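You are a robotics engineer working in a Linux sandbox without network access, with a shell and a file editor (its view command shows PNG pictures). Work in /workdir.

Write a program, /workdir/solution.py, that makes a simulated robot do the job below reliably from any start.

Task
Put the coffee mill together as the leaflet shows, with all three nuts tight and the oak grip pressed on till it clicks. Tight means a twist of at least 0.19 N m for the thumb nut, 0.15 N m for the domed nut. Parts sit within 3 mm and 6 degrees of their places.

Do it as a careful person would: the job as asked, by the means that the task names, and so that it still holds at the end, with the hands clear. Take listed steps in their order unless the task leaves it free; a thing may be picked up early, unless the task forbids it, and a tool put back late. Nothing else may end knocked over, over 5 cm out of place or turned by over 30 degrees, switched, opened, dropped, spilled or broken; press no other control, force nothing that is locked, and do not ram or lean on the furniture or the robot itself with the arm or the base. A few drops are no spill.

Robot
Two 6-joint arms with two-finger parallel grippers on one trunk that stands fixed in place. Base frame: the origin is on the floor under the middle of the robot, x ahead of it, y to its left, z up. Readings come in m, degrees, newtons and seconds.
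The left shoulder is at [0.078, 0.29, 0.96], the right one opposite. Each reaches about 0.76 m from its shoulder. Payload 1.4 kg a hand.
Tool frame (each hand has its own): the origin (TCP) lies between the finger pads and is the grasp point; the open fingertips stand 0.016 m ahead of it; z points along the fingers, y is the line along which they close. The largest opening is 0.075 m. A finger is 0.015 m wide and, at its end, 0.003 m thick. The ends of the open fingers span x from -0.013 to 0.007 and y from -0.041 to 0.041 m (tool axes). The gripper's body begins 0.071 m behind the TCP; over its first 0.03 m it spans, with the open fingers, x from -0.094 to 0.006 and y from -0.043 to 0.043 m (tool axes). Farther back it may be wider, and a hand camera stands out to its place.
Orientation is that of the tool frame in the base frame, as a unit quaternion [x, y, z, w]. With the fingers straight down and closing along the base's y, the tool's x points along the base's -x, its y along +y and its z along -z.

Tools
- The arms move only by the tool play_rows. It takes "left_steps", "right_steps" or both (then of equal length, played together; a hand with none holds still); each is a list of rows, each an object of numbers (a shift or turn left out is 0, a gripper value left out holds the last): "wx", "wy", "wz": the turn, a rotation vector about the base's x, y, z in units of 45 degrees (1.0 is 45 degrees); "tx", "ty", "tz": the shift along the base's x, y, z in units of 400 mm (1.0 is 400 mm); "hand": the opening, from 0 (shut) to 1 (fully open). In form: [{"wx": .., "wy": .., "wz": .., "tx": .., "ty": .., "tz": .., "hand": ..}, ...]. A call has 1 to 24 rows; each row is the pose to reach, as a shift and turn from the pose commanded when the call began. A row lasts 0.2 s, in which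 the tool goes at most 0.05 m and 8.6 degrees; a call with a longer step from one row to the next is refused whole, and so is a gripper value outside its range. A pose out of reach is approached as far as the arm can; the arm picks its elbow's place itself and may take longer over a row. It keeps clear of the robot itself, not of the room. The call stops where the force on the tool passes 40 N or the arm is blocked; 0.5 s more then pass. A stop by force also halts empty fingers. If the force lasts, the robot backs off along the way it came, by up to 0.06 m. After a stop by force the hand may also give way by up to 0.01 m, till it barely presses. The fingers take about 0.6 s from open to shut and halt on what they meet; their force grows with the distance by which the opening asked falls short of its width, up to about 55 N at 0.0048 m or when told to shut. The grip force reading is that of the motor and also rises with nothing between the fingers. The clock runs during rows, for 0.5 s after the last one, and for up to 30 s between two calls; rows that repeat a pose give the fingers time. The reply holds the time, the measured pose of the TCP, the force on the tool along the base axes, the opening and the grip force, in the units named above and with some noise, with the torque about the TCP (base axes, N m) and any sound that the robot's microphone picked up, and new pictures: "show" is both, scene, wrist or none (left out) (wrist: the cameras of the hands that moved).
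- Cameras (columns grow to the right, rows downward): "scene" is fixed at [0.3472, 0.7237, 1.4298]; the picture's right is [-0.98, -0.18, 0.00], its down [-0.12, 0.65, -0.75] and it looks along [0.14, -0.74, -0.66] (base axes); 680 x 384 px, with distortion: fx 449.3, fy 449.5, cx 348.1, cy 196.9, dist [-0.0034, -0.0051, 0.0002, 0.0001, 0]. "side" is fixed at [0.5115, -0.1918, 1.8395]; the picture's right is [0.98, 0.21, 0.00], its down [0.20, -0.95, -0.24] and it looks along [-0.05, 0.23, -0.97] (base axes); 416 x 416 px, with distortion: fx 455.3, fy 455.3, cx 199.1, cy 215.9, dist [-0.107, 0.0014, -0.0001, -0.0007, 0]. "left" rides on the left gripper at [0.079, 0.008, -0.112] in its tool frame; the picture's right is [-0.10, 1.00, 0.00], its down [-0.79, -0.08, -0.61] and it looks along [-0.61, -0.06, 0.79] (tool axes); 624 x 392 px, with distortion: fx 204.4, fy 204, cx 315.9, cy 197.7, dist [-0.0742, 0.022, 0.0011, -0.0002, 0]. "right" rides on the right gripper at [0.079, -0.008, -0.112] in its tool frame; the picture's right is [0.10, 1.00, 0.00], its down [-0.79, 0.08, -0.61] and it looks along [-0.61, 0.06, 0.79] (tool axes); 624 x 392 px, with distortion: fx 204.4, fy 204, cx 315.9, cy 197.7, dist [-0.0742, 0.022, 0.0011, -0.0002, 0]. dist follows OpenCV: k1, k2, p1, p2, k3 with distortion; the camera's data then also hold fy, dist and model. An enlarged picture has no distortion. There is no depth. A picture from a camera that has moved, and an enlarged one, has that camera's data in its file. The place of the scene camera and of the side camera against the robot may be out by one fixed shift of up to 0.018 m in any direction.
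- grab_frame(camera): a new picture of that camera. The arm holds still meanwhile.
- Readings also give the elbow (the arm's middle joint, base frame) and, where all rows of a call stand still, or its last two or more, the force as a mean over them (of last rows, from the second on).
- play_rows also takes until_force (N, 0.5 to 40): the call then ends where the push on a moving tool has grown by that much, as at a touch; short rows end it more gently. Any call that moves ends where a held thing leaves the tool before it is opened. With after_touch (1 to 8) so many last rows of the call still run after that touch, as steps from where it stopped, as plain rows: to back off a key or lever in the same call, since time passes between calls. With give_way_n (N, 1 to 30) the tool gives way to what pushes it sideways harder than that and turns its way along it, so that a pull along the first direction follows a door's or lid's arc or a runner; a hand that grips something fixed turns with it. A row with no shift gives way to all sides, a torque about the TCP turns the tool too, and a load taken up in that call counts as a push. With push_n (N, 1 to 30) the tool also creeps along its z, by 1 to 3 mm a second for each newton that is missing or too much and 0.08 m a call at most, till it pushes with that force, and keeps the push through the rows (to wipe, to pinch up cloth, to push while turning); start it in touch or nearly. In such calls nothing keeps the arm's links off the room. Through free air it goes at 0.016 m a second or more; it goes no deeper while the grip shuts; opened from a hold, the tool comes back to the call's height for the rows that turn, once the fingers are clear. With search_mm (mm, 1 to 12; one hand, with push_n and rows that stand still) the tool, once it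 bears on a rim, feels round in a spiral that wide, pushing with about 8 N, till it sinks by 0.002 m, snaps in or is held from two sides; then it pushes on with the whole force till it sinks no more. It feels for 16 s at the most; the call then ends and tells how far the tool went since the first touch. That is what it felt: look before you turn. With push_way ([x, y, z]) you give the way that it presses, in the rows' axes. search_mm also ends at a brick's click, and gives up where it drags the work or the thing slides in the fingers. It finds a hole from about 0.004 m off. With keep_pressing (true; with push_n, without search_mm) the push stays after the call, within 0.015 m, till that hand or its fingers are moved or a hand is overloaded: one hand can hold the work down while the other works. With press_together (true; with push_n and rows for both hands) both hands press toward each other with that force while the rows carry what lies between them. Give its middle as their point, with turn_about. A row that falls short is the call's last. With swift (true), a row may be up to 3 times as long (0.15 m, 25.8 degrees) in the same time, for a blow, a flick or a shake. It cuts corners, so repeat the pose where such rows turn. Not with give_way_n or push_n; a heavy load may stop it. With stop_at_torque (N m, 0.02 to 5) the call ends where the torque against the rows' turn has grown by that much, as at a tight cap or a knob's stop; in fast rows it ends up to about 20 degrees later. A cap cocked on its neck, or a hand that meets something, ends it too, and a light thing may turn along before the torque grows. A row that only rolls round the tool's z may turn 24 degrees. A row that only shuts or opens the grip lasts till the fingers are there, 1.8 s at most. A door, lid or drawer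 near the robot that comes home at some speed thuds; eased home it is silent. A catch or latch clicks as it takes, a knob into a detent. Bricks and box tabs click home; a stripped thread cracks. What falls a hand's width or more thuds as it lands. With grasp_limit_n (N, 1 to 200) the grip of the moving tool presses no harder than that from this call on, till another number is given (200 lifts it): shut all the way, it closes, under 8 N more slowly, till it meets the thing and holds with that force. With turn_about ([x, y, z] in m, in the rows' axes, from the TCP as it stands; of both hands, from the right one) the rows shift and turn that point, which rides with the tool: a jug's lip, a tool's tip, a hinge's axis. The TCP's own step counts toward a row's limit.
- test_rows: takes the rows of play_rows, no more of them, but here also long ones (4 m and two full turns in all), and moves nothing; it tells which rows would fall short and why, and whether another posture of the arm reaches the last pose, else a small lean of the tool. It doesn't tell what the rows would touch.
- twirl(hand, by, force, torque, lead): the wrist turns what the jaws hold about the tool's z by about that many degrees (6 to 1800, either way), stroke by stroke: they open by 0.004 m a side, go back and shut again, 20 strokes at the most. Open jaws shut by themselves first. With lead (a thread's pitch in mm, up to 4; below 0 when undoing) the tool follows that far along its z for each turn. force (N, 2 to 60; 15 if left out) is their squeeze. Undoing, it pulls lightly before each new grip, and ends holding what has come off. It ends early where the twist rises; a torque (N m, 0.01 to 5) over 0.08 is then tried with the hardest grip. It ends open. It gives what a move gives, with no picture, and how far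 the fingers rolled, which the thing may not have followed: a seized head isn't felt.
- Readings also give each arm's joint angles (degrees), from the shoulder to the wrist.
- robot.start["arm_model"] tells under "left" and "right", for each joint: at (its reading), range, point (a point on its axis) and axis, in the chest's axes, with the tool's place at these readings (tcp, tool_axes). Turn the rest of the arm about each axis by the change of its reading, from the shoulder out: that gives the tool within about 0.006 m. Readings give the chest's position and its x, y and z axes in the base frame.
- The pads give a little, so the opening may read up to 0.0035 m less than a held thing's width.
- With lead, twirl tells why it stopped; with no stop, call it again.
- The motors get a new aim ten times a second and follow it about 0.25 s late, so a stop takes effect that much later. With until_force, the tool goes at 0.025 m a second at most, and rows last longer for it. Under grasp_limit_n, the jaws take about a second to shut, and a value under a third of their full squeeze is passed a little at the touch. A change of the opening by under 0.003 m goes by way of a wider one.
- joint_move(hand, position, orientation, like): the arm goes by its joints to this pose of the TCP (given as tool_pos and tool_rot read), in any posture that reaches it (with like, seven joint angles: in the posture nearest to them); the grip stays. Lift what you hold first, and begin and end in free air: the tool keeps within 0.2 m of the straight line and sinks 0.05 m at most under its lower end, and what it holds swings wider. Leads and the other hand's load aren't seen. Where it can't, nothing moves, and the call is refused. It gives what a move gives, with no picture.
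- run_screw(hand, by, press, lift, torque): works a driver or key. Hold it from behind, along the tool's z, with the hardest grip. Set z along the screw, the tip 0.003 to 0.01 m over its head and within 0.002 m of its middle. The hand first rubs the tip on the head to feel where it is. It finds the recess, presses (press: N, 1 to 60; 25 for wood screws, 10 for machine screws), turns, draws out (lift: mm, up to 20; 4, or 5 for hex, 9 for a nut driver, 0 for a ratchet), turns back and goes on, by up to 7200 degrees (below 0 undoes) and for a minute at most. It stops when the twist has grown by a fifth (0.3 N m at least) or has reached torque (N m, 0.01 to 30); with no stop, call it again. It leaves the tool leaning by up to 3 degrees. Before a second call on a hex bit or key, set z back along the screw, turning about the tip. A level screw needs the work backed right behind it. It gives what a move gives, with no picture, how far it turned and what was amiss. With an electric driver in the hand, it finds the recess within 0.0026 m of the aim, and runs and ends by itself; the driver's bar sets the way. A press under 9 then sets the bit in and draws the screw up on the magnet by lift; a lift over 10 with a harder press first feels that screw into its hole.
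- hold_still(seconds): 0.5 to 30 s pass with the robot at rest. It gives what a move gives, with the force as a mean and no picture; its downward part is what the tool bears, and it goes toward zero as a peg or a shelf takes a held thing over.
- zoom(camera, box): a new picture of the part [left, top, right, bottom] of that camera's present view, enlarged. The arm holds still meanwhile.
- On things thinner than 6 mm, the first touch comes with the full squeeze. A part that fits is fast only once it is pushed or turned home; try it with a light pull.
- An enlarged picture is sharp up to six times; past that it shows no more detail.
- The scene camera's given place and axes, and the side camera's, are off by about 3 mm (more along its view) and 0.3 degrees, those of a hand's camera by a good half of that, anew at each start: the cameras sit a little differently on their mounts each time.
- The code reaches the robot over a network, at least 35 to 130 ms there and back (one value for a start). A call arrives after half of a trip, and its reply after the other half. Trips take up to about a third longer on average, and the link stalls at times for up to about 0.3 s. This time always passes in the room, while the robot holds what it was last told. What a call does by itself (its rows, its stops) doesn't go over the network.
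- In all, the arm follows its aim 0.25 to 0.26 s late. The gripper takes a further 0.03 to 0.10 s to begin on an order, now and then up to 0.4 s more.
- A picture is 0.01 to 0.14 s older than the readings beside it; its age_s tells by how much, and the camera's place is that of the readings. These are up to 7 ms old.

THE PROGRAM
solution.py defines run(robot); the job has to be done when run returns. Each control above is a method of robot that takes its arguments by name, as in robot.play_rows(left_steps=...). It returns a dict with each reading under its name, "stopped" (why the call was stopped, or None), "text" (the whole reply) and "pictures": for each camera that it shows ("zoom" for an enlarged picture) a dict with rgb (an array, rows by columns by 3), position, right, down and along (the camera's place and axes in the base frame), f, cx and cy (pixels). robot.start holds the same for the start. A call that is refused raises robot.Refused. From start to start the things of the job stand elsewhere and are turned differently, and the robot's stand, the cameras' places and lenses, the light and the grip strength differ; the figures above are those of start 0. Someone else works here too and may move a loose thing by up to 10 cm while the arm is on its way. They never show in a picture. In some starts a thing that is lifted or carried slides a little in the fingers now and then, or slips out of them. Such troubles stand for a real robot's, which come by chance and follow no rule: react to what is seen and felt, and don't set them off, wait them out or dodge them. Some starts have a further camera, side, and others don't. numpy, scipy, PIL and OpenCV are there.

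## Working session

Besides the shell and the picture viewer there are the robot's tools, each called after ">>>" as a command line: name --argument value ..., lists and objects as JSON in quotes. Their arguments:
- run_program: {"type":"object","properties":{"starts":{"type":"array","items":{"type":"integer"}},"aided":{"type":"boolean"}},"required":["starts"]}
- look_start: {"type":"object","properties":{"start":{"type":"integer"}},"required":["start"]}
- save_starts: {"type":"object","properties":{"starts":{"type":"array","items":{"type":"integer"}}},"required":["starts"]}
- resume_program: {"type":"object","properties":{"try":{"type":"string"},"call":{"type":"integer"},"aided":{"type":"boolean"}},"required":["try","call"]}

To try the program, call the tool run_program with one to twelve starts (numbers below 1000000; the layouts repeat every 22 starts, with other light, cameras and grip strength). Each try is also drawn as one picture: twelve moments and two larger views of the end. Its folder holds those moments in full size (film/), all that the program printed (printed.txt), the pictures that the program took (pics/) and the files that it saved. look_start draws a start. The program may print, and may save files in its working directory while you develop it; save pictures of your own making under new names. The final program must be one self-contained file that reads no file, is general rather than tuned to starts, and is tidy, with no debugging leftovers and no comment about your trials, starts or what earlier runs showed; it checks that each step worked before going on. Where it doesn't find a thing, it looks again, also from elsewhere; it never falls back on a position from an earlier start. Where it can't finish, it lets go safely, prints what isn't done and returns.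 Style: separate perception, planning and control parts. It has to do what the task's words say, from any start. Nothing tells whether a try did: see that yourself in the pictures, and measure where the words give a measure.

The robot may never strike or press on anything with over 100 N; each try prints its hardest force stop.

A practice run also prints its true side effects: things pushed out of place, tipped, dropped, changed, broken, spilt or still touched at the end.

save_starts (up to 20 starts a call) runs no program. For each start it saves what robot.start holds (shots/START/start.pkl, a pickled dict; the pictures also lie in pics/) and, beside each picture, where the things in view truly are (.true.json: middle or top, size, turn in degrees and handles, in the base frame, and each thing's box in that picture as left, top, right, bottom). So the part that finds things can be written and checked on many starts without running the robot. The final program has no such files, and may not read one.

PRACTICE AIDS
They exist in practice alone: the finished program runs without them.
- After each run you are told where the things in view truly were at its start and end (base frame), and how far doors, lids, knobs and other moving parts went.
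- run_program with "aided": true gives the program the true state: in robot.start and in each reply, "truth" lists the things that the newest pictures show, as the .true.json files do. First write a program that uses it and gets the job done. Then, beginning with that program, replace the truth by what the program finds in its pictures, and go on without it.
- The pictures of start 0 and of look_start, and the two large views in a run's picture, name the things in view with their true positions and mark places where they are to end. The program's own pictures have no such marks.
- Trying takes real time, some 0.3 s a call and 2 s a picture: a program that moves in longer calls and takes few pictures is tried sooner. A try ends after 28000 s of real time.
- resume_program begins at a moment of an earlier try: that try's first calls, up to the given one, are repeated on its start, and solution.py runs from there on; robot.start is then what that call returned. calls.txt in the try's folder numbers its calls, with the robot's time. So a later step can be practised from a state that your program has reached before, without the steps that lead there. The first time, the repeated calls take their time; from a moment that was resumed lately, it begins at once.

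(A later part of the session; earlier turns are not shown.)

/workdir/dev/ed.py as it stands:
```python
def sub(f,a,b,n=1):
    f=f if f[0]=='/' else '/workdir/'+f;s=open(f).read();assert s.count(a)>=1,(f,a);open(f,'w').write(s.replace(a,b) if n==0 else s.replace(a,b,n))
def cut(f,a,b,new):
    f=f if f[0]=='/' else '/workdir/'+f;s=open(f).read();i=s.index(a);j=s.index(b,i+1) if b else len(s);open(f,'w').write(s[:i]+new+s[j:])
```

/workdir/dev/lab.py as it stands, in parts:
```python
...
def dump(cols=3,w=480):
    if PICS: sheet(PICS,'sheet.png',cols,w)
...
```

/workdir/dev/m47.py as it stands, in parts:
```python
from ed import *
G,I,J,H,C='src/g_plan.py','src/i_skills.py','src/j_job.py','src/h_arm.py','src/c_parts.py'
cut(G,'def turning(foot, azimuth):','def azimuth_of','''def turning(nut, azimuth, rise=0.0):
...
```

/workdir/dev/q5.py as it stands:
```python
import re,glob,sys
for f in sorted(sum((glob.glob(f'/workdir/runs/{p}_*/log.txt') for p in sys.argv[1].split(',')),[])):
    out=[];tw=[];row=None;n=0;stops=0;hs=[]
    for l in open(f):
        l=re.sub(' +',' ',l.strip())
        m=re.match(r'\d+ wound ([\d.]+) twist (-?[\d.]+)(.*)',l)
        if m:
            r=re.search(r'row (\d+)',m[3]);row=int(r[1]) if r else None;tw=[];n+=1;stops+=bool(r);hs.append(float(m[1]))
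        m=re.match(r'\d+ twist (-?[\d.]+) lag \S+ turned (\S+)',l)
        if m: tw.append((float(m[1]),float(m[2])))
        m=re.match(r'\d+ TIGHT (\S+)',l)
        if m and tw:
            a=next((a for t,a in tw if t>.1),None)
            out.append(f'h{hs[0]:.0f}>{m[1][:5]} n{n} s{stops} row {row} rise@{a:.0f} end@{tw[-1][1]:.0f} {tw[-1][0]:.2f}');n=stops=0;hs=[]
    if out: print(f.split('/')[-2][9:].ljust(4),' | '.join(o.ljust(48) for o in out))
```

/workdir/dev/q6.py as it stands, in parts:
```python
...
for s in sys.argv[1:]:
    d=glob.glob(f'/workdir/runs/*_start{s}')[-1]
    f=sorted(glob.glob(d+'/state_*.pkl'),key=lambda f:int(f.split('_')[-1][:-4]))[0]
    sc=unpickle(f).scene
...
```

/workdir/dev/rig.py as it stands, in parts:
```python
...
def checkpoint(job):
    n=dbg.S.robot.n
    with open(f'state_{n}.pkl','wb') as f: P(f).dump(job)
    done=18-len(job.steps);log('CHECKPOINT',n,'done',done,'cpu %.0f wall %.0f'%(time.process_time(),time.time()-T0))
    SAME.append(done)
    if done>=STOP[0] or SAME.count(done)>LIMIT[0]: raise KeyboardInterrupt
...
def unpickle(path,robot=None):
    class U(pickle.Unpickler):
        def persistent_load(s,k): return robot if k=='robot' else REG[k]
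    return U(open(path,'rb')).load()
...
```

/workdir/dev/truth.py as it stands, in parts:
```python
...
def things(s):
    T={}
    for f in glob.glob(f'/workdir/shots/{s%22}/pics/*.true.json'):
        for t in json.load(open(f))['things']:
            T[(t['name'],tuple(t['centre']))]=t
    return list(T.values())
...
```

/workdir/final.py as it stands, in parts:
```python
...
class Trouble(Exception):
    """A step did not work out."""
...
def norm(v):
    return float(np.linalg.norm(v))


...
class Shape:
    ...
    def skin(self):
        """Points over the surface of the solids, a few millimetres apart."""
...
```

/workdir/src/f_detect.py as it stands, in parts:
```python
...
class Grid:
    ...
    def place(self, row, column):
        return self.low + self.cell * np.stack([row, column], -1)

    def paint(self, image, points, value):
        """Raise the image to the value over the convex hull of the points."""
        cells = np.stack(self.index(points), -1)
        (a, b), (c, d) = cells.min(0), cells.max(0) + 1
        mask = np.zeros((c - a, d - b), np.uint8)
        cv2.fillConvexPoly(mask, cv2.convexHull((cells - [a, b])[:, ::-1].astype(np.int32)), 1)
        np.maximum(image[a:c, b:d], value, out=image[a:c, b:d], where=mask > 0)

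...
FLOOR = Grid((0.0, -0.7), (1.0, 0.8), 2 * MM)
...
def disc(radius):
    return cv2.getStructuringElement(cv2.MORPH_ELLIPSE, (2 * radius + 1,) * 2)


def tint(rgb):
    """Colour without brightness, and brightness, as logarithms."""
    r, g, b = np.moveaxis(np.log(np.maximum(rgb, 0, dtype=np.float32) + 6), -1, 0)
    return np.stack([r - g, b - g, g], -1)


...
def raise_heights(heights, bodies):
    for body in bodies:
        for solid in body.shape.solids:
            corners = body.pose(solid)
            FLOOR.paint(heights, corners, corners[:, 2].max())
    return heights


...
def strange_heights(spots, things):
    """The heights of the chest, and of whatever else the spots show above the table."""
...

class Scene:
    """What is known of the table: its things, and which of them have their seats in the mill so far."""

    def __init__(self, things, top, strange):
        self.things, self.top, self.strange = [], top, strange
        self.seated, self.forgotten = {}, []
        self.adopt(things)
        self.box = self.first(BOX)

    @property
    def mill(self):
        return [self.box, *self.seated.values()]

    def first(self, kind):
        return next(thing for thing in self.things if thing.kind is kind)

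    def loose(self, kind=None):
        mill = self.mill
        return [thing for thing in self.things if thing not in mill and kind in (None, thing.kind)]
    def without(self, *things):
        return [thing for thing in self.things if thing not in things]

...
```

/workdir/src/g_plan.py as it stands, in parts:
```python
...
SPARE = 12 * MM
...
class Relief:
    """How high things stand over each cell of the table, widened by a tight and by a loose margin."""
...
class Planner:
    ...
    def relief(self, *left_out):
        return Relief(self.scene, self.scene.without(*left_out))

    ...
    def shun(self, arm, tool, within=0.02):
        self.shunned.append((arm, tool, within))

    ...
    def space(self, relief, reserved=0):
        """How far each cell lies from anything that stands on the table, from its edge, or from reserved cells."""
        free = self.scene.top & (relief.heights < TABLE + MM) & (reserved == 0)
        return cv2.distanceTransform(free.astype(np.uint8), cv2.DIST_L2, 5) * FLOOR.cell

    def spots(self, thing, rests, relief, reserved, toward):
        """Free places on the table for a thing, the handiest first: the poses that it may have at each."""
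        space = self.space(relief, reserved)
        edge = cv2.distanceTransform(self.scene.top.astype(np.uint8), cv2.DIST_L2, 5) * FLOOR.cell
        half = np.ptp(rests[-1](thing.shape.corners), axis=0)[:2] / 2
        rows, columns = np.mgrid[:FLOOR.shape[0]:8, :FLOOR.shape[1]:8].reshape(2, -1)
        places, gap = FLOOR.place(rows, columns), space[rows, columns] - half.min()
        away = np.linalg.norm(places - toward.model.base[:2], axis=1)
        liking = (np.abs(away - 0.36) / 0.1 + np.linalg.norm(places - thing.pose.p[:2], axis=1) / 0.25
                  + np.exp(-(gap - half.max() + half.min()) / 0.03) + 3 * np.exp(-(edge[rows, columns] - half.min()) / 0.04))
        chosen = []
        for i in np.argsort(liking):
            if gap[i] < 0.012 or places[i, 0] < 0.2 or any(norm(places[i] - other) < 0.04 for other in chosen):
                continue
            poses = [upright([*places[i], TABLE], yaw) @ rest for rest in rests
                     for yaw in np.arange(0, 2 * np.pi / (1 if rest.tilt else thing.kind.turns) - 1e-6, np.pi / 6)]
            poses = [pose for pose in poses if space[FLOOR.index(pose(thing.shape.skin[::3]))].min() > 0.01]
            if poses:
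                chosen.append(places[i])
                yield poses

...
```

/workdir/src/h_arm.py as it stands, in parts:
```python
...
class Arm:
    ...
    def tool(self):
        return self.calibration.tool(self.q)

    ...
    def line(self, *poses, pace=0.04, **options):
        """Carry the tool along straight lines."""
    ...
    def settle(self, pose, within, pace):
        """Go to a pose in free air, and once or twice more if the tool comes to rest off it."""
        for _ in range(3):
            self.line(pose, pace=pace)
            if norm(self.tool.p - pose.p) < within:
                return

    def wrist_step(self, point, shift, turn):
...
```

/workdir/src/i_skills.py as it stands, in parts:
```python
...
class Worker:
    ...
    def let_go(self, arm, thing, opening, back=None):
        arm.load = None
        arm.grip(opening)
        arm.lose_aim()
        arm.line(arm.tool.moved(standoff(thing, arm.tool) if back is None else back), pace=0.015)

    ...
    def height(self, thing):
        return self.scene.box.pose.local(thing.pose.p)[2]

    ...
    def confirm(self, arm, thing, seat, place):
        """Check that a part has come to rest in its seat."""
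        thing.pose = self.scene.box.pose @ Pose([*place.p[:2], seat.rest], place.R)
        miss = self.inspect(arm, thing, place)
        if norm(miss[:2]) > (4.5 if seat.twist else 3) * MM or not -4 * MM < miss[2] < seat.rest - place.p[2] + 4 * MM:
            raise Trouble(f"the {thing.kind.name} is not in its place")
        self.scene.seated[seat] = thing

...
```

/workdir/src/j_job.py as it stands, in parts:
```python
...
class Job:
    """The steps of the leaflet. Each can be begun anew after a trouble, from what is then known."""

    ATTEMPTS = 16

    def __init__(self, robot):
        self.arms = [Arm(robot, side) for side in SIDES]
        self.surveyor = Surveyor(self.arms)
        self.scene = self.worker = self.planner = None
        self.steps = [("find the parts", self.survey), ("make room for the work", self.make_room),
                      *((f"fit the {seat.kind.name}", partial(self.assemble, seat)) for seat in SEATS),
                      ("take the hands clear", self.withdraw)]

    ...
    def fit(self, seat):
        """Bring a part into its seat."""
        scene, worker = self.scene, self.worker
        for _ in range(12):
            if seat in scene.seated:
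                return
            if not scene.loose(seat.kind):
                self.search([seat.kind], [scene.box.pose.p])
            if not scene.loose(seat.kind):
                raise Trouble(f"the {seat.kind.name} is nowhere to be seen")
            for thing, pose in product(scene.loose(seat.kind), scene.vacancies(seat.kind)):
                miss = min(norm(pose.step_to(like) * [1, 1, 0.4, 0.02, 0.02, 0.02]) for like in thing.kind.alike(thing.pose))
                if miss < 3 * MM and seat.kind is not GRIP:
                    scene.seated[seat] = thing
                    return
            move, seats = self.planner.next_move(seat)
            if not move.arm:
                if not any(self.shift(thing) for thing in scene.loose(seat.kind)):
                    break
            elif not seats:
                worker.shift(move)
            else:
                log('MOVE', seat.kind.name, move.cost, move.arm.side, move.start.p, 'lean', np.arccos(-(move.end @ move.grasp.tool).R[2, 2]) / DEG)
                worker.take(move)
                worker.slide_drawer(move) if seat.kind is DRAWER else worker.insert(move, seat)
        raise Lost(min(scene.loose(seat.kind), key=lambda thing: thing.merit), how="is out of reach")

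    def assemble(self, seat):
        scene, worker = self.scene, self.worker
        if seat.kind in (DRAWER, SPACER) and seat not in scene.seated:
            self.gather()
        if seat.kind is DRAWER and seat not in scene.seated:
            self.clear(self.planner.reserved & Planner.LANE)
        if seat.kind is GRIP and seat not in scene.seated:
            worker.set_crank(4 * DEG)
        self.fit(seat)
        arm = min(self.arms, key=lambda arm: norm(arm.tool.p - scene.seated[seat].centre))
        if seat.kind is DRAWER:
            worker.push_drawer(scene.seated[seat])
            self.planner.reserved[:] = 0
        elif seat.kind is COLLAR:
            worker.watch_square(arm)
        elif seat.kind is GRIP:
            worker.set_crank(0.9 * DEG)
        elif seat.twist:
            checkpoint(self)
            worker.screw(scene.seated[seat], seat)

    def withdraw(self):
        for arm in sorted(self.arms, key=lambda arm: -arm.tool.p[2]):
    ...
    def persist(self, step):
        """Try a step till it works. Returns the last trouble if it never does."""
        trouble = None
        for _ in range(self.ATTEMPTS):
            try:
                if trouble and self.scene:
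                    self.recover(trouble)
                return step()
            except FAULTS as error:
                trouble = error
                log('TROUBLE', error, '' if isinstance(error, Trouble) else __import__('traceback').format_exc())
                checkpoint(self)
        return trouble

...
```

View /workdir/dev/v.png

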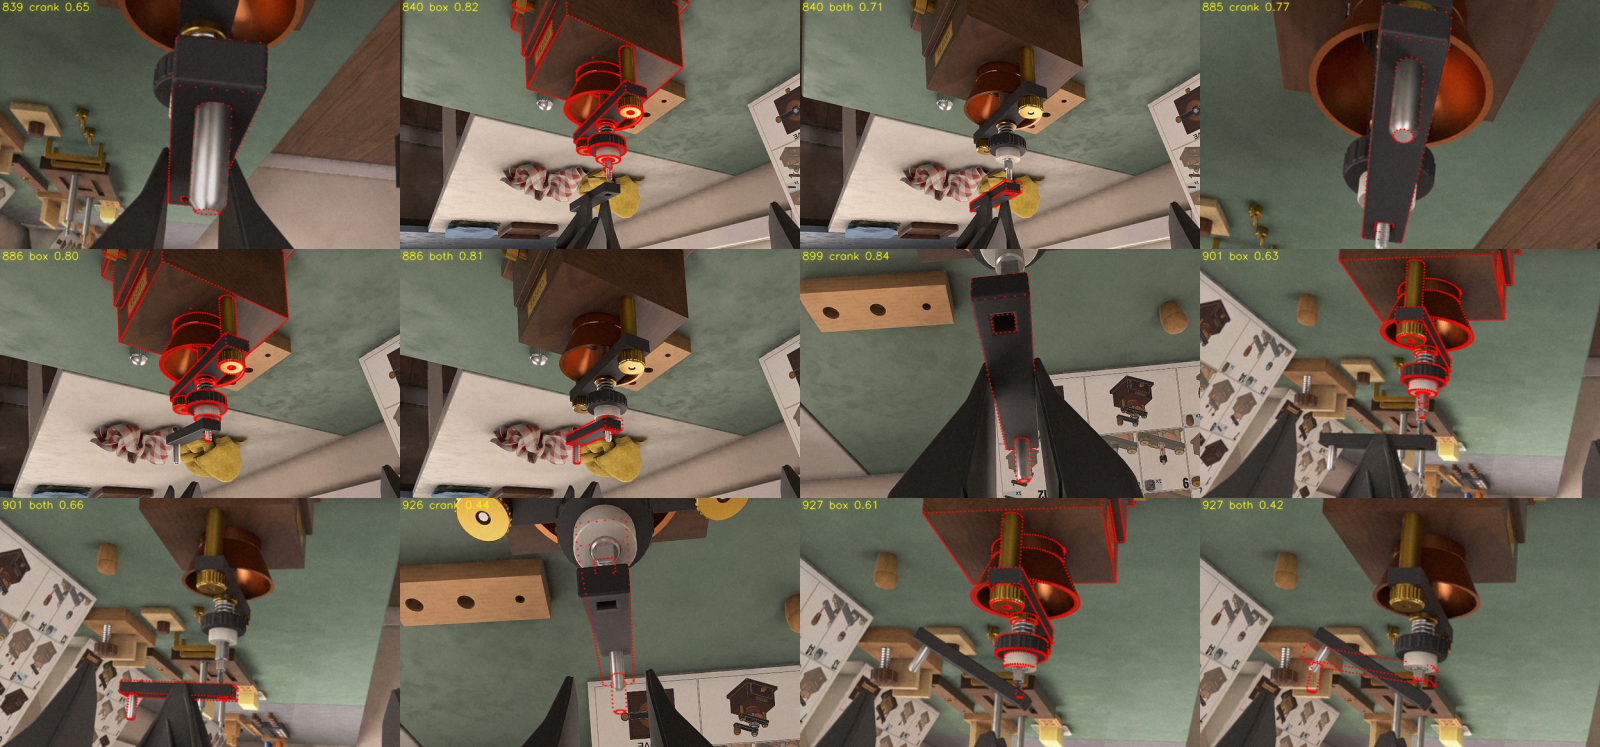

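```bash
cd /workdir; grep -h "SEATED" runs/04[14]_start*/log.txt | sed 's/[][]/ /g' | awk '{n=NF; k=""; for(i=3;i<=n-6;i++)k=k" "$i; d=sqrt($(n-5)^2+$(n-4)^2); if(d>mx[k])mx[k]=d; if(d>2)big[k]=big[k]" "sprintf("%.1f",d); z=$(n-3); if(!(k in lo)||z<lo[k])lo[k]=z; if(!(k in hi)||z>hi[k])hi[k]=z; c[k]++} END{for(k in c)print k, c[k], "max xy", mx[k], "z", lo[k], hi[k], "|", big[k]}'; python dev/q2.py 044 crank | cut -c1-220; python dev/q5.py 044 | cut -c1-200; grep -n "^SEATS" -A28 src/c_parts.py; grep -n "class Seat" -A14 src/c_parts.py; cat dev/dry.py | head -70
```

```text
 thumb nut 46 max xy 0.932309 z 5.88 6.55 | 
 oak grip 13 max xy 18.8206 z -5.09 5.5 |  11.0 4.5 3.8 2.1 3.3 4.4 18.8 6.2 5.1 8.1 5.0 7.2
 spring 23 max xy 1.58449 z -0.38 5.71 | 
 collar 23 max xy 1.81019 z -0. 1.31 | 
 hopper 23 max xy 1.46373 z 0.02 0.35 | 
 crank 24 max xy 3.05498 z -3.76 1.21 |  2.3 2.4 3.1 2.1 2.6
 grind wheel 23 max xy 2.34949 z -0.18 0.74 |  2.1 2.3
 spacer 47 max xy 10.8908 z -0.44 0.36 |  10.9
 domed nut 22 max xy 3.9873 z 5.1 6.12 |  2.1 2.5 4.0 2.8 2.1
 ring burr 23 max xy 0.968297 z -0.75 -0.52 | 
 spindle 23 max xy 1.72261 z -0.79 0.43 | 
 bridge 23 max xy 1.40357 z 0.02 0.43 | 
crank
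 177:842 a0 gate  -2.6 near 0.84 side 0.51/146 shift 1.7 dz 1.4 | 177:853 a1 gate  -1.8 near 0.83 side 0.57/136 shift 3.1 dz 2.3
 177:861 a2 gate  -8.4 near 0.84 side 0.52/138 shift 2.9 dz 1.7 | 178:934 a0 gate -10.7 near 0.86 side 0.50/117 shift 3.8 dz 2.7
 179:1137 a0 gate  -6.8 near 0.75 side 0.70/146 shift 4.7 dz 2.0 | 180:835 a0 gate  -2.0 near 0.69 side 0.53/82 shift 1.9 dz -0.5
 180:843 a1 gate  -2.8 near 0.65 side 0.78/69 shift 0.1 dz -0.0 | 180:851 a2 gate  -1.7 near 0.65 side 0.85/69 shift 0.2 dz 0.1
 180:859 a3 gate  -2.6 near 0.63 side 0.59/71 shift 0.0 dz -0.0 | 180:867 a4 gate  -1.3 near 0.66 side 0.82/68 shift 0.3 dz 0.1
 180:873 a5 gate  -6.8 near 0.67 side 0.79/64 shift 1.5 dz 0.4 | 180:913 a0 gate -12.8 near 0.84 side 0.51/139 shift 4.2 dz 2.5
 182:861 a0 gate  -2.0 near 0.74 side 0.51/141 shift 0.1 dz 0.1 | 182:867 a1 gate  -2.0 near 0.72 side 0.56/143 shift 0.3 dz -0.2
 182:878 a2 gate  -1.8 near 0.71 side 0.57/141 shift 0.3 dz -0.2 | 182:887 a3 gate  -2.1 near 0.72 side 0.58/143 shift 0.2 dz -0.1
 182:901 a4 gate  -8.0 near 0.71 side 0.57/143 shift 0.3 dz -0.2 | 182:916 a6 gate  -5.6 near 0.78 side 0.57/142 shift 0.1 dz 0.1
 184:987 a0 gate  -7.8 near 0.77 side 0.54/94 shift 2.1 dz 1.3 | 189:755 a0 gate  -1.2 near 0.91 side 0.72/140 shift 2.7 dz 1.7
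 189:761 a1 gate  -5.9 near 0.90 side 0.71/144 shift 2.7 dz 1.4 | 191:828 a0 gate  -2.2 near 0.81 side 0.70/128 shift 2.9 dz 1.7
 191:834 a1 gate  -8.4 near 0.81 side 0.70/121 shift 2.4 dz 1.2 | 194:824 a0 gate  -5.3 near 0.83 side 0.68/127 shift 0.3 dz 0.3
 196:769 a0 gate  -7.3 near 0.79 side 0.50/74 shift 5.0 dz 2.4 | 197:787 a0 gate  -2.7 near 0.80 side 0.61/72 shift 1.8 dz 1.0
 197:794 a1 gate  -5.9 near 0.82 side 0.63/71 shift 0.3 dz 0.2 |
{'ring burr': (12, 1, 0.2, 0.4), 'spindle': (17, 6, 1.1, 1.8), 'spacer': (22, 0, 0.3, 0.7), 'hopper': (12, 1, 0.6, 0.8), 'bridge': (16, 5, 0.4, 1.1), 'thumb nut': (25, 3, 0.3, 0.8), 'spring': (13, 2, 1.5, 4.6), 'grind wh
177  h148>141.5 n12 s1 row 19 rise@9 end@24 0.34      | h147>141.5 n19 s1 row 5 rise@6 end@32 0.36       | h202>196.0 n12 s1 row 13 rise@18 end@96 0.38    
178  h148>141.5 n20 s1 row 11 rise@9 end@28 0.37      | h148>141.7 n13 s1 row 3 rise@6 end@24 0.30       | h201>196.0 n14 s2 row 14 rise@6 end@22 0.38     
179  h148>141.5 n22 s1 row 9 rise@6 end@28 0.38       | h148>142.2 n12 s1 row 14 rise@3 end@30 0.42      | h201>196.0 n12 s1 row 11 rise@24 end@69 0.36    
180  h147>141.5 n19 s1 row 6 rise@3 end@30 0.34       | h148>142.2 n13 s1 row 18 rise@3 end@27 0.36     
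182  h147>141.5 n13 s1 row 17 rise@6 end@27 0.30      | h148>141.5 n17 s1 row 12 rise@3 end@26 0.31      | h201>196.0 n13 s1 row 13 rise@12 end@102 0.26   
184  h147>141.5 n20 s1 row 4 rise@9 end@28 0.35       | h147>141.5 n11 s1 row 19 rise@9 end@30 0.32      | h202>196.0 n12 s1 row 14 rise@9 end@76 0.38     
189  h147>141.5 n23 s1 row 3 rise@6 end@28 0.37       | h148>141.5 n11 s1 row 19 rise@3 end@24 0.33      | h202>196.0 n31 s1 row 3 rise@6 end@76 0.33      
191  h147>141.5 n13 s1 row 17 rise@6 end@28 0.36      | h147>141.5 n17 s1 row 13 rise@3 end@30 0.37      | h202>196.0 n12 s1 row 8 rise@15 end@86 0.43     
194  h148>141.6 n14 s1 row 13 rise@6 end@38 0.33      | h148>141.5 n17 s1 row 12 rise@3 end@30 0.38      | h201>196.0 n13 s1 row 14 rise@15 end@64 0.40    
196  h147>141.5 n12 s1 row 10 rise@3 end@28 0.34      | h148>141.5 n19 s1 row 4 rise@3 end@21 0.35       | h201>196.0 n12 s1 row 9 rise@21 end@72 0.30     
197  h147>141.5 n19 s1 row 8 rise@6 end@26 0.34       | h147>141.5 n13 s1 row 4 rise@9 end@27 0.37       | h202>196.0 n12 s1 row 4 rise@12 end@72 0.39     
248:SEATS = (
249-    Seat(DRAWER, (0, -65, LEDGE)),
250-    Seat(RING, (0, 0, POCKET), [LID], play=0.7),
251-    Seat(SPINDLE, (0, 0, 61.8), [POCKET], over=98.3),
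252-    *(Seat(SPACER, (x, 0, LID), [STUD_TIP]) for x in STUDS),
253-    Seat(HOPPER, (0, 0, LID), [98.3], over=SPINDLE_TIP, play=1.0),
254-    Seat(BRIDGE, (0, 0, 129.6), [SHOULDER, STUD_TIP], over=SPINDLE_TIP),
255-    *(Seat(NUT, (x, 0, 141.5), [STUD_TIP], rest=147, twist=0.29) for x in STUDS),
256-    Seat(SPRING, (0, 0, 145.5), [SHOULDER], over=SPINDLE_TIP),
257-    Seat(WHEEL, (0, 0, 161.5), [SHOULDER], over=SPINDLE_TIP),
258-    Seat(COLLAR, (0, 0, 173.5), [SHOULDER], over=SPINDLE_TIP),
259-    Seat(CRANK, (0, 0, SHOULDER), [SPINDLE_TIP, SQUARE]),
260-    Seat(DOME, (0, 0, 196), [SPINDLE_TIP], rest=201, twist=0.28),
261-    Seat(GRIP, (PIN, 0, 196), [219], rest=203),
262-)
235:class Seat:
236-    """Where a part belongs in the box's frame (mm).
237-
238-    Its foot comes down from over everything, finds an opening at each gate, and is let go at rest."""
239-
240-    def __init__(self, kind, place, gates=(), over=0, rest=None, play=0.6, twist=0.0):
241-        self.kind, self.pose = kind, Pose(np.array(place) * MM)
242-        self.gates, self.over = np.array(gates) * MM, max((over, *gates)) * MM
243-        self.rest, self.play, self.twist = (rest or place[2]) * MM, play * MM, twist
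244-
245-
246-SHOULDER, SQUARE, SPINDLE_TIP = 184.5, 194, 206.8
247-ON_PIN = Pose(np.array([PIN, 0, 11.5]) * MM)
248-SEATS = (
249-    Seat(DRAWER, (0, -65, LEDGE)),
"""planner dry run with an ideal robot"""
from rig import *
import j_job,i_skills
class Fake:
    Refused=RuntimeError
    def __init__(s,start):
        s.start=start;s.K={k:Kinematics(k,start) for k in SIDES};s.q={k:s.K[k].joints(start) for k in SIDES};s.t=0;s.open={k:.075 for k in SIDES};s.width=0
    def play_rows(s,**kw):
        side='left' if 'left_steps' in kw else 'right';K=s.K[side];o=K.forward(s.q[side]);rows=kw[side+'_steps']
        r=rows[-1];P_=o.nudged(np.array([r[k] for k in('tx','ty','tz','wx','wy','wz')])*np.repeat([.4,45*DEG],3))
        s.q[side]=K.inverse(P_);s.t+=.2*len(rows)+.6
        if 'hand' in r: s.open[side]=max(r['hand']*.075,s.width-.001 if 'grasp_limit_n' in kw else 0)
        return {**{k+x:v for k in SIDES for x,v in(('_opening',s.open[k]),('_force',[0,0,0]),('_ft_torque',[0,0,.3]))},'qs':dict(s.q),'t':s.t,'stopped':None,'text':'',side+'_opening':s.open[side],side+'_force':[0,0,0],side+'_ft_torque':[0,0,.3],'q':s.q[side]}
Arm.FRICTION=np.zeros(6)+1e-6
_j=Kinematics.joints;Kinematics.joints=lambda s,r:r['qs'][s.side] if 'q' in r else _j(s,r)
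def sight(s,arm,bodies,cov,margin,view=None):
    f=Fit(bodies,cov);f.quality=.8;return f
Worker.sight=sight;Worker.watch_crank=lambda s,a,w=0:0;Worker.watch_pin=lambda s,a:SEATS[-1].pose.p;Arm.clicks=property(lambda s:1,lambda s,v:0);Worker.sight_twice=lambda s,arm,thing,cov:(s.planner.lookout(s.idle(arm),arm)[0],sight(s,arm,[thing],cov,0))[1];Arm.look=lambda s,*a,**k:None
Job.ATTEMPTS=1;Worker.watch_square=lambda s,a:0;i_skills.off_colour=lambda *a:0
Worker.watch_mill=lambda s,*a:None;Worker.watch=lambda s,*a:None
Worker.watch_nut=lambda s,arm,nut,seat:setattr(nut,'pose',nut.pose.moved(-3*MM*UP*(s.height(nut)>(.198 if nut.kind is DOME else .144))))
_c=Worker.close_on
def close_on(s,move):
    move.arm.robot.width=move.grasp.width;return _c(s,move)
Worker.close_on=close_on
builtins.status=lambda *a:None;builtins.checkpoint=lambda j:None
builtins.log=lambda *a:dbg.log(*a) if not str(a[0]).startswith(' ') else None
def setup(n):
    job=Job(Fake(truth.start(n)));B=true_bodies(truth.things(n));s=[b for b in B if b.kind is SPINDLE][0];B+=[Thing(RACK,upright([*s.pose.p[:2],TABLE],s.pose.yaw)@Pose([.05,0,0]))]
    f=f'/workdir/maps/{n}.pkl'
    if os.path.exists(f): top,strange=pickle.load(open(f,'rb'))
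    else:
        top=np.zeros(FLOOR.shape,np.uint8);FLOOR.paint(top,np.concatenate([b.pose(b.shape.corners) for b in B]),1);top=cv2.dilate(top,disc(10))>0;strange=strange_heights(np.zeros((0,3)),B)
    strange=np.maximum(strange,strange_heights(np.zeros((0,3)),B))
    job.scene=Scene(B,top,strange);job.worker=Worker(job.arms,job.scene);job.planner=job.worker.planner;del job.steps[0]
    return job
if __name__=='__main__':
    for n in map(int,sys.argv[1:]):
        print('== layout',n);job=setup(n);t=time.process_time()
        try:
            job.run()
            if job.steps: P(open(f'/tmp/dry{n}.pkl','wb')).dump(job.scene)
        except Exception: print(traceback.format_exc()[-700:])
        print('cpu %.0f sim %.0f'%(time.process_time()-t,job.arms[0].robot.t))
```

```bash
cd /workdir; awk '$1>=815 && $1<=935' runs/044_start182/log.txt | grep -v "see box\|travel\|colour" | cut -c1-150; grep -h -A1 "SQUARE" runs/044_start182/log.txt | cut -c1-150;  for s in 177 178 179 184 189 191 194 196 197; do echo $s $(awk '/MOVE crank/{f=1} /SEATED crank/{f=0} f&&/ gate /{printf "%s ", $3}' runs/044_start$s/log.txt); done; grep -n "^CRANK" -B3 -A14 src/c_parts.py; grep -n -i "crank" src/b_shapes.py | head
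```

```text
816 SQUARE [[0.76 0.76 0.57 0.56 0.53 0.52 0.5  0.54 0.46 0.56 0.58 0.67]
816   see square q0.76 n36 d [ 0.4 -0.6 -0.6  1.2 -0.5 -0.3]
816   see square q0.77 n37 d [-0.2 -0.1  0.  -0.1 -0.  -0.3]
816 CHECKPOINT 816 done 14 cpu 195 wall 3035
816 MOVE crank 0.14 left [ 0.41 -0.08  0.74] lean 10.24
820   see crank q0.07 n155 d [ 3.   5.9 -0.   0.1 -0.1  3. ]
822   see crank q0.13 n160 d [ -7.6 -14.4   0.6  -0.    0.1  17.8]
823 TROUBLE the crank is not where it was 
823 CHECKPOINT 823 done 14 cpu 195 wall 3051
840    novel [ 0.43 -0.14  0.75] [(0.67, 0), (0.66, 3), (0.44, 180), (0.57, 108), (0.17, 90), (0.66, 5), (-0.05, 90), (0.61, 90), (0.61, 90), (0.65, 3
840 SEARCH ['crank'] [ 0.37 -0.07  0.37 -0.07] 4 [('crank', array([ 0.42, -0.13,  0.75]), 0.52, 3)]
840 MOVE crank 0.34 right [ 0.46 -0.15  0.74] lean 20.11
842   see crank q0.75 n138 d [-1.4 -1.7 -0.8  0.1  0.9  0.9]
844   see crank q0.75 n162 d [-0.1 -0.2 -0.2 -0.2  0.1  0.1]
847   off [-0.35  1.33 -0.43]
848   grip: t1249 short [-0.1  0.2  0.3 -0.1 -0.1  0.1] F [-1.  0.  0.] open 18.5  
849   lift: t1251 short [0. 0. 0. 0. 0. 0.] F [-1. -1. -2.] open 18.5  
850   see crank q0.72 n151 d [-0.5 -1.1  1.5 -0.2 -0.1 -0.3]
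853   see crank q0.74 n150 d [-0.2  0.1  0.2 -0.1 -0.1  0.2]
855   see both q0.63 n291 d [ 0.  -0.   0.1  0.1 -0.  -0. ]
858   miss [ 0.26  1.53 -3.07  0.21 -0.17 -0.02]
859   miss [-1.89 -1.84 -2.67 -0.69  0.03 -0.01]
860   miss [ 0.11  0.07 -0.14 -0.31 -0.55 -0.05]
861   gate -2.0 at [0.11 0.6 ]: t1265 short [-0.2  0.5 -5.8 -0.1  0.3  0.1] F [1. 2. 2.] open 18.5  
865   see crank q0.72 n150 d [-0.1  0.  -0.1 -0.1 -0.1  0.1]
866   see both q0.64 n293 d [ 0.2  0.1 -0.2  0.  -0.  -0. ]
866   miss [ 0.09 -0.17 -1.33 -0.07 -0.13 -0.17]
867   gate -2.0 at [-1.87  0.73]: t1271 short [-1.8 -0.2 -5.5 -0.5  0.6  0.1] F [-1.  1.  1.] open 18.5  
871   see crank q0.71 n150 d [-0.3 -0.2  0.2 -0.   0.1  0. ]
872   see both q0.64 n291 d [ 0.2  0.1 -0.2 -0.  -0.  -0. ]
872   miss [-0.81 -0.49  0.57 -0.21  0.09 -0.05]
873   miss [ 0.31  1.57  1.01  0.16 -0.27  0.  ]
874   miss [ 0.07  1.13  0.85  0.06 -0.21 -0.  ]
875   miss [ 0.36 -0.78 -0.29 -0.46 -0.41 -0.05]
876   miss [-0.93  0.15 -0.84 -0.3  -0.18  0.04]
877   miss [ 0.11 -0.12 -0.71 -0.56 -0.59 -0.02]
878   gate -1.8 at [-1.35 -0.6 ]: t1282 short [-1.5 -1.5 -5.7 -0.5  0.7  0. ] F [1. 1. 2.] open 18.5  
882   see crank q0.72 n150 d [ 0.   0.   0.1  0.1 -0.   0. ]
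883   see both q0.65 n293 d [ 0.1  0.1 -0.1 -0.  -0.1 -0. ]
883   miss [ 1.13 -1.62  3.36 -0.01 -0.36 -0.05]
884   miss [ 1.47  1.    3.37  0.8  -0.09  0.01]
885   miss [-0.36 -1.67  2.5   0.46  0.48 -0.22]
886   miss [ 0.15 -0.49  2.43  0.67  0.45  0.03]
887   gate -2.1 at [-1.97 -0.15]: t1290 short [-0.7 -1.  -5.6 -0.4  0.3 -0. ] F [-1.  1.  2.] open 18.5  
891   see crank q0.71 n150 d [-0.3 -0.2  0.2 -0.   0.1  0. ]
892   see both q0.64 n293 d [ 0.2  0.1 -0.2 -0.1 -0.1 -0. ]
892   miss [-1.08  1.91  1.33  0.44  0.04  0.07]
893   miss [ 1.25 -1.76  0.76 -0.28 -0.29 -0.17]
894   miss [ 0.29 -0.97  0.88 -0.04 -0.01 -0.05]
895   miss [ 1.41  0.72  1.4   0.33 -0.25 -0.05]
896   miss [ 0.07 -1.13  1.65 -0.01  0.08 -0.07]
897   miss [ 1.03  1.4   3.94  0.59 -0.09  0.  ]
898   miss [-0.88  0.3  -0.56  0.08  0.22  0.11]
899   miss [ 0.87 -0.91 -0.18 -0.12 -0.13 -0.18]
901   gate -8.0 at [-0.55 -2.11]: t1304 short [-0.2 -1.6  0.1 -0.1  0.  -0. ] F [ 1.  2. -1.] open 18.5  
903   miss [-0.46 -1.01  1.11 -0.01  0.01 -0.14]
904   miss [ 0.34 -1.59  1.33 -0.03  0.03 -0.28]
905   miss [ 0.33 -0.53  0.38  0.18  0.12  0.07]
906   miss [-0.12 -0.23  0.31  0.38  0.36  0.  ]
907   gate -1.4 at [-1.97 -0.94]: t1310 short [-0.9 -1.5 -6.3 -0.3  0.3 -0. ] F [1. 1. 1.] open 18.5  
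911   see crank q0.78 n130 d [-0.  -0.8  0.4  0.3  0.3 -0.5]
912   see both q0.67 n272 d [ 0.1 -0.   0.1  0.1 -0.  -0. ]
912   miss [-0.92  0.54  1.   -0.22  0.01  0.49]
913   miss [ 1.12 -1.41  0.57 -0.41 -0.19 -0.08]
914   miss [ 0.61 -1.    0.52 -0.22  0.04 -0.14]
915   miss [ 0.1  -0.46  0.76  0.03  0.25 -0.09]
916   gate -5.6 at [-0.89 -1.11]: t1319 short [-0.2 -0.9 -2.3 -0.3 -0.   0. ] F [ 2.  0. -1.] open 18.5  
917   home -1.0: t1320 short [-0.2 -0.8 -1.8 -0.4  0.1 -0.1] F [ 1.  1. -0.] open 18.5  
921   see crank q0.51 n128 d [ 1.7  1.2 -3.8  0.6  0.7  5.1]
922   see both q0.38 n298 d [ 0.2  0.2  0.1  0.3 -0.   0.1]
922   SEATED crank [-2.14 -0.09 -3.76 -0.86 -0.24  5.08]
922 CHECKPOINT 922 done 15 cpu 208 wall 3351
922 MOVE domed nut 0.96 left [0.66 0.17 0.74] lean 30.18
925   see domed nut q0.56 n74 d [-2.4  2.  -0.6 -0.  -0.   0. ]
927   see domed nut q0.57 n73 d [ 0.2  1.1  0.2 -0.2  0.1 -0. ]
929   off [-0.32  0.83  0.01]
930   grip: t1338 short [-0.9 -0.5 -1.6 -0.1  0.2  0. ] F [ 2. -1.  0.] open 23.4  
931   lift: t1340 short [0. 0. 0. 0. 0. 0.] F [ 0. -1. -1.] open 23.4  
932   see domed nut q0.56 n58 d [ 1.6 -1.5 -2.  -1.2 -0.6 -0.1]
935   see domed nut q0.64 n58 d [ 0.   0.   0.1 -0.5 -0.3  0. ]
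816 SQUARE [[0.76 0.76 0.57 0.56 0.53 0.52 0.5  0.54 0.46 0.56 0.58 0.67]
 [0.76 0.77 0.75 0.74 0.71 0.68 0.64 0.61 0.63 0.69 0.71 0.72]] 178.35
177 -2.6 -1.8 -8.4 -7.5
178 -10.7 -8.7
179 -6.8 -7.1
184 -7.8 -7.7
189 -1.2 -5.9 -4.5
191 -2.2 -8.4 -5.9
194 -5.3 -4.4
196 -7.3 -9.1
197 -2.7 -5.9 -8.7
192-              pinches((0, 0, 7), 18), squeeze=15, reversible=True, middles=[(0, 0, 8)])
193-WHEEL = Kind("grind wheel", tube(20.47, 6.46, 12.1, 0.85), flat_pinches(3, 41), reversible=True, poises=[ON_EDGE], middles=[(0, 0, 6)])
194-COLLAR = Kind("collar", tube(13.07, 6.47, 10.1, 0.5), flat_pinches(2.5, 26), reversible=True, poises=[ON_EDGE], middles=[(0, 0, 5)])
195:CRANK = Kind("crank", Shape().block((-11.1, 97), (-9.5, 9.5), (0, 11.5), 1, 0.3, 0.7)
196-             .frame((-4, 4), (-4, 4), 11.5, 1, 1.5).frame((-4, 4), (-4, 4), 0, 1, 1.5)
197-             .turned([(4, 11.5, 0.3), (4, 33, 0), (2.65, 34.7, 1), (0, 34.7, 0)], (PIN, 0), 1),
198-             [grasp for x in (15, 35, 60) for grasp in pinches((x, 0, 2.5), 19, ALONG, cost=((x - 30) / 35) ** 2)], 1, 200,
199-             poises=[ON_EDGE, ON_EDGE.T], middles=[(x, 0, 6) for x in (10, 40, 65)])
200-DOME = Kind("domed nut", Shape().turned([(0, 0, 0), (12.4, 0.3, 0.5), (12.4, 13.5, 0.5), (11.1, 15, 0.7), (10.6, 17, 0), (9.2, 19.8, 0),
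201-                                         (5.6, 22.1, 0), (3, 23, 0), (0, 23.4, 0)], outline=1), pinches((0, 0, 3), 24.8), middles=[(0, 0, 8)])
202-GRIP = Kind("oak grip", Shape().turned([(0, 0, 0), (10.57, 0, 0.7), (12.18, 8.3, 0), (13.5, 16.6, 0), (13.42, 24, 0.7), (13.3, 29.8, 0),
203-                                        (10.98, 35.15, 0.7), (0, 36.4, 0)], outline=1), pinches((0, 0, 14), 26.6), squeeze=200,
204-            middles=[(0, 0, 20)])
205-KINDS = (BOX, DRAWER, RACK, HOPPER, BRIDGE, CRANK, RING, WHEEL, SPINDLE, GRIP, NUT, COLLAR, DOME, SPRING, SPACER)
206-KIT = [kind for kind in KINDS for _ in range(kind.count)]
207-
208-# Colours as tints: the logarithms of red to green, of blue to green and of green.
209-COLOURS = {BOX: (0.30, -0.20, 4.1), DRAWER: (0.18, -0.25, 4.7), RACK: (0.2, -0.3, 4.9), HOPPER: (0.34, -0.37, 4.1),
```

```bash
cd /workdir; grep -h "  off \[" runs/04[14]_start*/log.txt | sed 's/[][]/ /g' | awk '{d=sqrt($3^2+$4^2+$5^2); if(d>2.5)printf "%.1f ", d; n++} END{print "of", n}'; grep -n "distanceTransform\|strange\|\.settle(" src/*.py | cut -c1-190; cat dev/ed.py; cat src/header.txt
```

```text
2.9 2.5 6.0 6.0 2.5 2.9 4.9 5.1 8.7 3.7 5.3 5.7 3.6 2.6 5.8 2.5 6.4 4.2 6.1 5.0 3.8 10.8 3.2 3.8 3.0 6.1 6.2 5.2 3.0 4.6 2.6 5.4 4.7 3.2 4.4 2.7 2.7 3.7 3.8 3.7 3.0 2.6 6.2 3.0 7.2 2.9 5.0 4.4 3.7 4.9 5.8 2.9 2.8 4.2 12.0 6.1 3.4 4.2 5.1 4.9 3.5 3.6 6.9 3.5 5.7 6.0 4.1 3.1 4.0 6.4 9.8 64.2 19.6 24.5 15.9 70.2 15.3 4.9 5.1 3.1 4.2 3.5 5.6 4.9 3.7 3.2 3.3 2.6 3.2 of 476
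src/f_detect.py:424:def strange_heights(spots, things):
src/f_detect.py:442:    def __init__(self, things, top, strange):
src/f_detect.py:443:        self.things, self.top, self.strange = [], top, strange
src/g_plan.py:23:        self.heights = raise_heights(scene.strange.copy(), bodies)
src/g_plan.py:273:        return cv2.distanceTransform(free.astype(np.uint8), cv2.DIST_L2, 5) * FLOOR.cell
src/g_plan.py:278:        edge = cv2.distanceTransform(self.scene.top.astype(np.uint8), cv2.DIST_L2, 5) * FLOOR.cell
src/g_plan.py:335:        space = cv2.distanceTransform((relief.heights < skin[:, 2].min() + MM).astype(np.uint8), cv2.DIST_L2, 5) * FLOOR.cell
src/g_plan.py:439:        taken = Relief(self.scene, self.scene.without(thing)).heights > np.maximum(self.scene.strange, TABLE + MM)
src/g_plan.py:440:        space = cv2.distanceTransform((~taken).astype(np.uint8), cv2.DIST_L2, 5) * FLOOR.cell
src/i_skills.py:161:        arm.settle(thing.pose @ grasp.tool, 1.7 * MM, 0.008)
src/i_skills.py:210:        arm.settle(at(0.004), 1.5 * MM, 0.005)
src/i_skills.py:600:        arm.settle(self.scene.box.pose @ place, 2 * MM, 0.012)
src/j_job.py:45:        return Scene(things, table_top(adjustment.views, things), strange_heights(adjustment.places[adjustment.sure], things))
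def sub(f,a,b,n=1):
    f=f if f[0]=='/' else '/workdir/'+f;s=open(f).read();assert s.count(a)>=1,(f,a);open(f,'w').write(s.replace(a,b) if n==0 else s.replace(a,b,n))
def cut(f,a,b,new):
    f=f if f[0]=='/' else '/workdir/'+f;s=open(f).read();i=s.index(a);j=s.index(b,i+1) if b else len(s);open(f,'w').write(s[:i]+new+s[j:])
"""Puts a coffee mill together with two arms.

Perception fits edge models of the parts to the hand cameras' pictures, which also calibrate the arms.
Planning chooses the arm, the grasp and the way for each move, and a place for the box that both arms reach.
Control carries out the leaflet's steps, checks each one, and after a trouble looks again and goes on from there.
"""
```

```bash
cd /workdir; for f in runs/044_start*/log.txt; do awk -v f=${f:14:3} '/MOVE|SHIFT|work place/{m=$3" "$4} /  off \[/{s=$0; gsub(/[][]/," ",s); split(s,a," "); d=sqrt(a[3]^2+a[4]^2+a[5]^2); if(d>4.5)print f, m, $0}' $f; done | cut -c1-100
```

```text
177 drawer 0.97 181   off [ -3.71 -11.39  -1.14]
178 drawer 1.26 91   off [-1.74 -5.65 -1.37]
178 drawer 1.19 236   off [ 1.12 -3.52  3.46]
178 ring burr 276   off [-4.01  0.83 -2.72]
179 drawer 0.83 439   off [-3.36  5.91  1.09]
182 drawer 1.01 239   off [ 0.05 -1.7   5.48]
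182 spacer 1.64 325   off [-4.97  1.7  -2.81]
184 oak grip 1195   off [-6.03  0.1  -2.  ]
188 ring burr 227   off [-2.08  2.21  9.3 ]
188 ring burr 268   off [ 0.84 42.84 47.82]
188 ring burr 307   off [-4.84 -6.12 17.95]
188 ring burr 333   off [-9.04 18.11 13.86]
188 ring burr 359   off [-10.08  11.02   5.49]
188 ring burr 469   off [-35.27  20.    57.25]
188 ring burr 579   off [-4.15  6.07 13.4 ]
189 ring burr 177   off [-1.88 -3.04 -3.36]
191 ring burr 187   off [4.53 2.3  0.37]
194 drawer 0.96 91   off [-0.13 -1.81  5.33]
194 drawer 0.88 163   off [-1.56 -2.69  3.78]
```

```bash
cd /workdir/dev; cat > m48.py <<'E'
from ed import *
F='src/f_detect.py'
sub(F,'''def tint(rgb):''','''def depths(cells):
    """How far each cell of the floor grid lies inside the given ones."""
    return cv2.distanceTransform(cells.astype(np.uint8), cv2.DIST_L2, 5) * FLOOR.cell


def tint(rgb):''')
cut(F,'def strange_heights(','class Scene:','''def spot_heights(spots, things):
    """The heights of whatever the spots show above the table, apart from the things."""
    heights = np.full(FLOOR.shape, TABLE, np.float32)
    spots = spots[(spots[:, 2] > TABLE + 0.015) & (spots[:, 0] > 0.3) & (spots[:, :2] < [0.99, 0.79]).all(1)]
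    for thing in things:
        corners, local = thing.shape.corners, thing.pose.local(spots)
        spots = spots[((local < corners.min(0) - 0.02) | (local > corners.max(0) + 0.02)).any(1)]
    for spot in spots:
        near = spots[np.linalg.norm(spots - spot, axis=1) < 0.04]
        if len(near) > 2:
            FLOOR.paint(heights, near, np.median(near[:, 2]))
    return cv2.dilate(heights, disc(4))


def clutter_on(top, heights, things):
    """The cells of the table that something large and strange covers, far from any measured height."""
    table = np.zeros(FLOOR.shape, np.uint8)
    FLOOR.paint(table, FLOOR.place(*np.nonzero(top)), 1)
    apart = depths(raise_heights(np.zeros(FLOOR.shape, np.float32), things) == 0) > 0.035
    return (cv2.morphologyEx(table * (apart & ~top), cv2.MORPH_OPEN, disc(8)) > 0) & (depths(heights < TABLE + MM) > 0.07)


''')
cut(F,'''    """What is known of the table: its things''','''        self.seated, self.forgotten''','''    """What is known of the table: its things, and which of them have their seats in the mill so far.

    Clutter of unknown height is taken to be tall, and small things may lie about on its fringe."""

    def __init__(self, things, top, heights):
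        clutter, chest = clutter_on(top, heights, things), np.zeros_like(heights)
        FLOOR.paint(chest, CHEST.shape.corners, CHEST.shape.corners[:, 2].max())
        self.strange = np.maximum.reduce([heights, cv2.dilate(chest, disc(4)), clutter * np.float32(TABLE + 0.14)])
        self.things, self.top, self.fringe = [], top, depths(~clutter) < 0.08
''')
sub('src/j_job.py','strange_heights(','spot_heights(')
G='src/g_plan.py'
cut(G,'''        free = self.scene.top & (relief.heights''','''    def spots(''','''        return depths(self.scene.top & ~self.scene.fringe & (relief.heights < TABLE + MM) & (reserved == 0))

''')
sub(G,'''from its edge, or from reserved cells''','''from its edge, from clutter or from reserved cells''')
sub(G,'''        space = self.space(relief, reserved)
        edge = cv2.distanceTransform(self.scene.top.astype(np.uint8), cv2.DIST_L2, 5) * FLOOR.cell
''','''        space, edge = self.space(relief, reserved), depths(self.scene.top & ~self.scene.fringe)
''')
sub(G,'''cv2.distanceTransform((relief.heights < skin[:, 2].min() + MM).astype(np.uint8), cv2.DIST_L2, 5) * FLOOR.cell''','''depths(relief.heights < skin[:, 2].min() + MM)''')
sub(G,'''        taken = Relief(self.scene, self.scene.without(thing)).heights > np.maximum(self.scene.strange, TABLE + MM)
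        space = cv2.distanceTransform((~taken).astype(np.uint8), cv2.DIST_L2, 5) * FLOOR.cell
''','''        space = depths(self.relief(thing).heights <= np.maximum(self.scene.strange, TABLE + MM))
''')
H='src/h_arm.py'
sub(H,'''if the tool comes to rest off it."""
        for _ in range(3):
            self.line(pose, pace=pace)
            if norm(self.tool.p - pose.p) < within:
                return
''','''if the tool comes to rest off it. Returns whether it was stopped."""
        for _ in range(3):
            if self.line(pose, pace=pace) not in (None, self.SHORT):
                return True
            if norm(self.tool.p - pose.p) < within:
                break
        return False
''')
I='src/i_skills.py'
sub(I,'''        arm.settle(thing.pose @ grasp.tool, 1.7 * MM, 0.008)
''','''        if arm.settle(thing.pose @ grasp.tool, 1.7 * MM, 0.008):
            self.planner.shun(arm, thing.pose @ grasp.tool, 0.05)
            self.let_go(arm, thing, grasp.width + SPARE)
            raise Trouble(f"the hand does not get round the {thing.kind.name}")
''')
sub(I,'''> (4.5 if seat.twist else 3) * MM or not -4 * MM < miss[2]''','''> (3.5 if thing.kind in (RING, HOPPER) else 6) * MM or not -7 * MM < miss[2]''')
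J='src/j_job.py'
sub(J,'if miss < 3 * MM and seat.kind is not GRIP','if miss < 4 * MM and seat.kind is not GRIP')
sub(J,'    ATTEMPTS = 16\n','    ATTEMPTS, PATIENCE = 16, 2700\n')
sub(J,'''Returns the last trouble if it never does."""''','''Returns the last trouble if the attempts or the time (s) run out."""''')
sub(J,'''                checkpoint(self)
        return trouble''','''                checkpoint(self)
            if max(arm.reply["t"] for arm in self.arms) > self.PATIENCE:
                break
        return trouble''')
sub('dev/dry.py','''    strange=np.maximum(strange,strange_heights(np.zeros((0,3)),B))
''','''    strange[:110]=TABLE
''')
sub('dev/dry.py','strange=strange_heights(','strange=spot_heights(')
E
python m48.py; cd ..; grep -n "_t\b\|\"t\"" src/*.py | head; ls maps | wc -l
cat > dev/q7.py <<'E'
import sys,glob
from rig import *
ims=[]
for s in sys.argv[1:]:
    d=glob.glob(f'/workdir/runs/*_start{s}')[-1]
    f=sorted(glob.glob(d+'/state_*.pkl'),key=lambda f:int(f.split('_')[-1][:-4]))[0]
    sc=unpickle(f).scene;h=sc.strange.copy();h[:110]=TABLE
    pickle.dump((sc.top,sc.strange),open(f'/workdir/maps/{int(s)%22}.pkl','wb'))
    sc=Scene(sc.things,sc.top,h)
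    im=np.zeros((*FLOOR.shape,3),np.uint8);im[sc.top]=(70,120,70);im[sc.top&sc.fringe]=(90,90,90)
    h=np.clip((sc.strange-TABLE)/0.2,0,1);m=h>0.01
    im[m]=np.stack([0*h,h*255,255+0*h],-1)[m]
    k=raise_heights(np.full(FLOOR.shape,TABLE,np.float32),sc.things)>TABLE+.001;im[k]=(255,200,120)
    im=np.ascontiguousarray(im[::-1,::-1]);im=cv2.resize(im,None,fx=.42,fy=.42,interpolation=cv2.INTER_AREA)
    cv2.putText(im,s,(5,200),0,.5,(255,255,255));ims.append(im)
while len(ims)%5: ims.append(0*ims[0])
cv2.imwrite('/workdir/dev/v.png',np.vstack([np.hstack(ims[i:i+5]) for i in range(0,len(ims),5)]))
E
cp -r maps maps_old; dev/py q7.py 154 158 159 161 162 163 164 165 168 170 171 173 177 178 179 180 182 184 188 189 191 194 196 197
```

```text
src/j_job.py:237:            if max(arm.reply["t"] for arm in self.arms) > self.PATIENCE:
34
```

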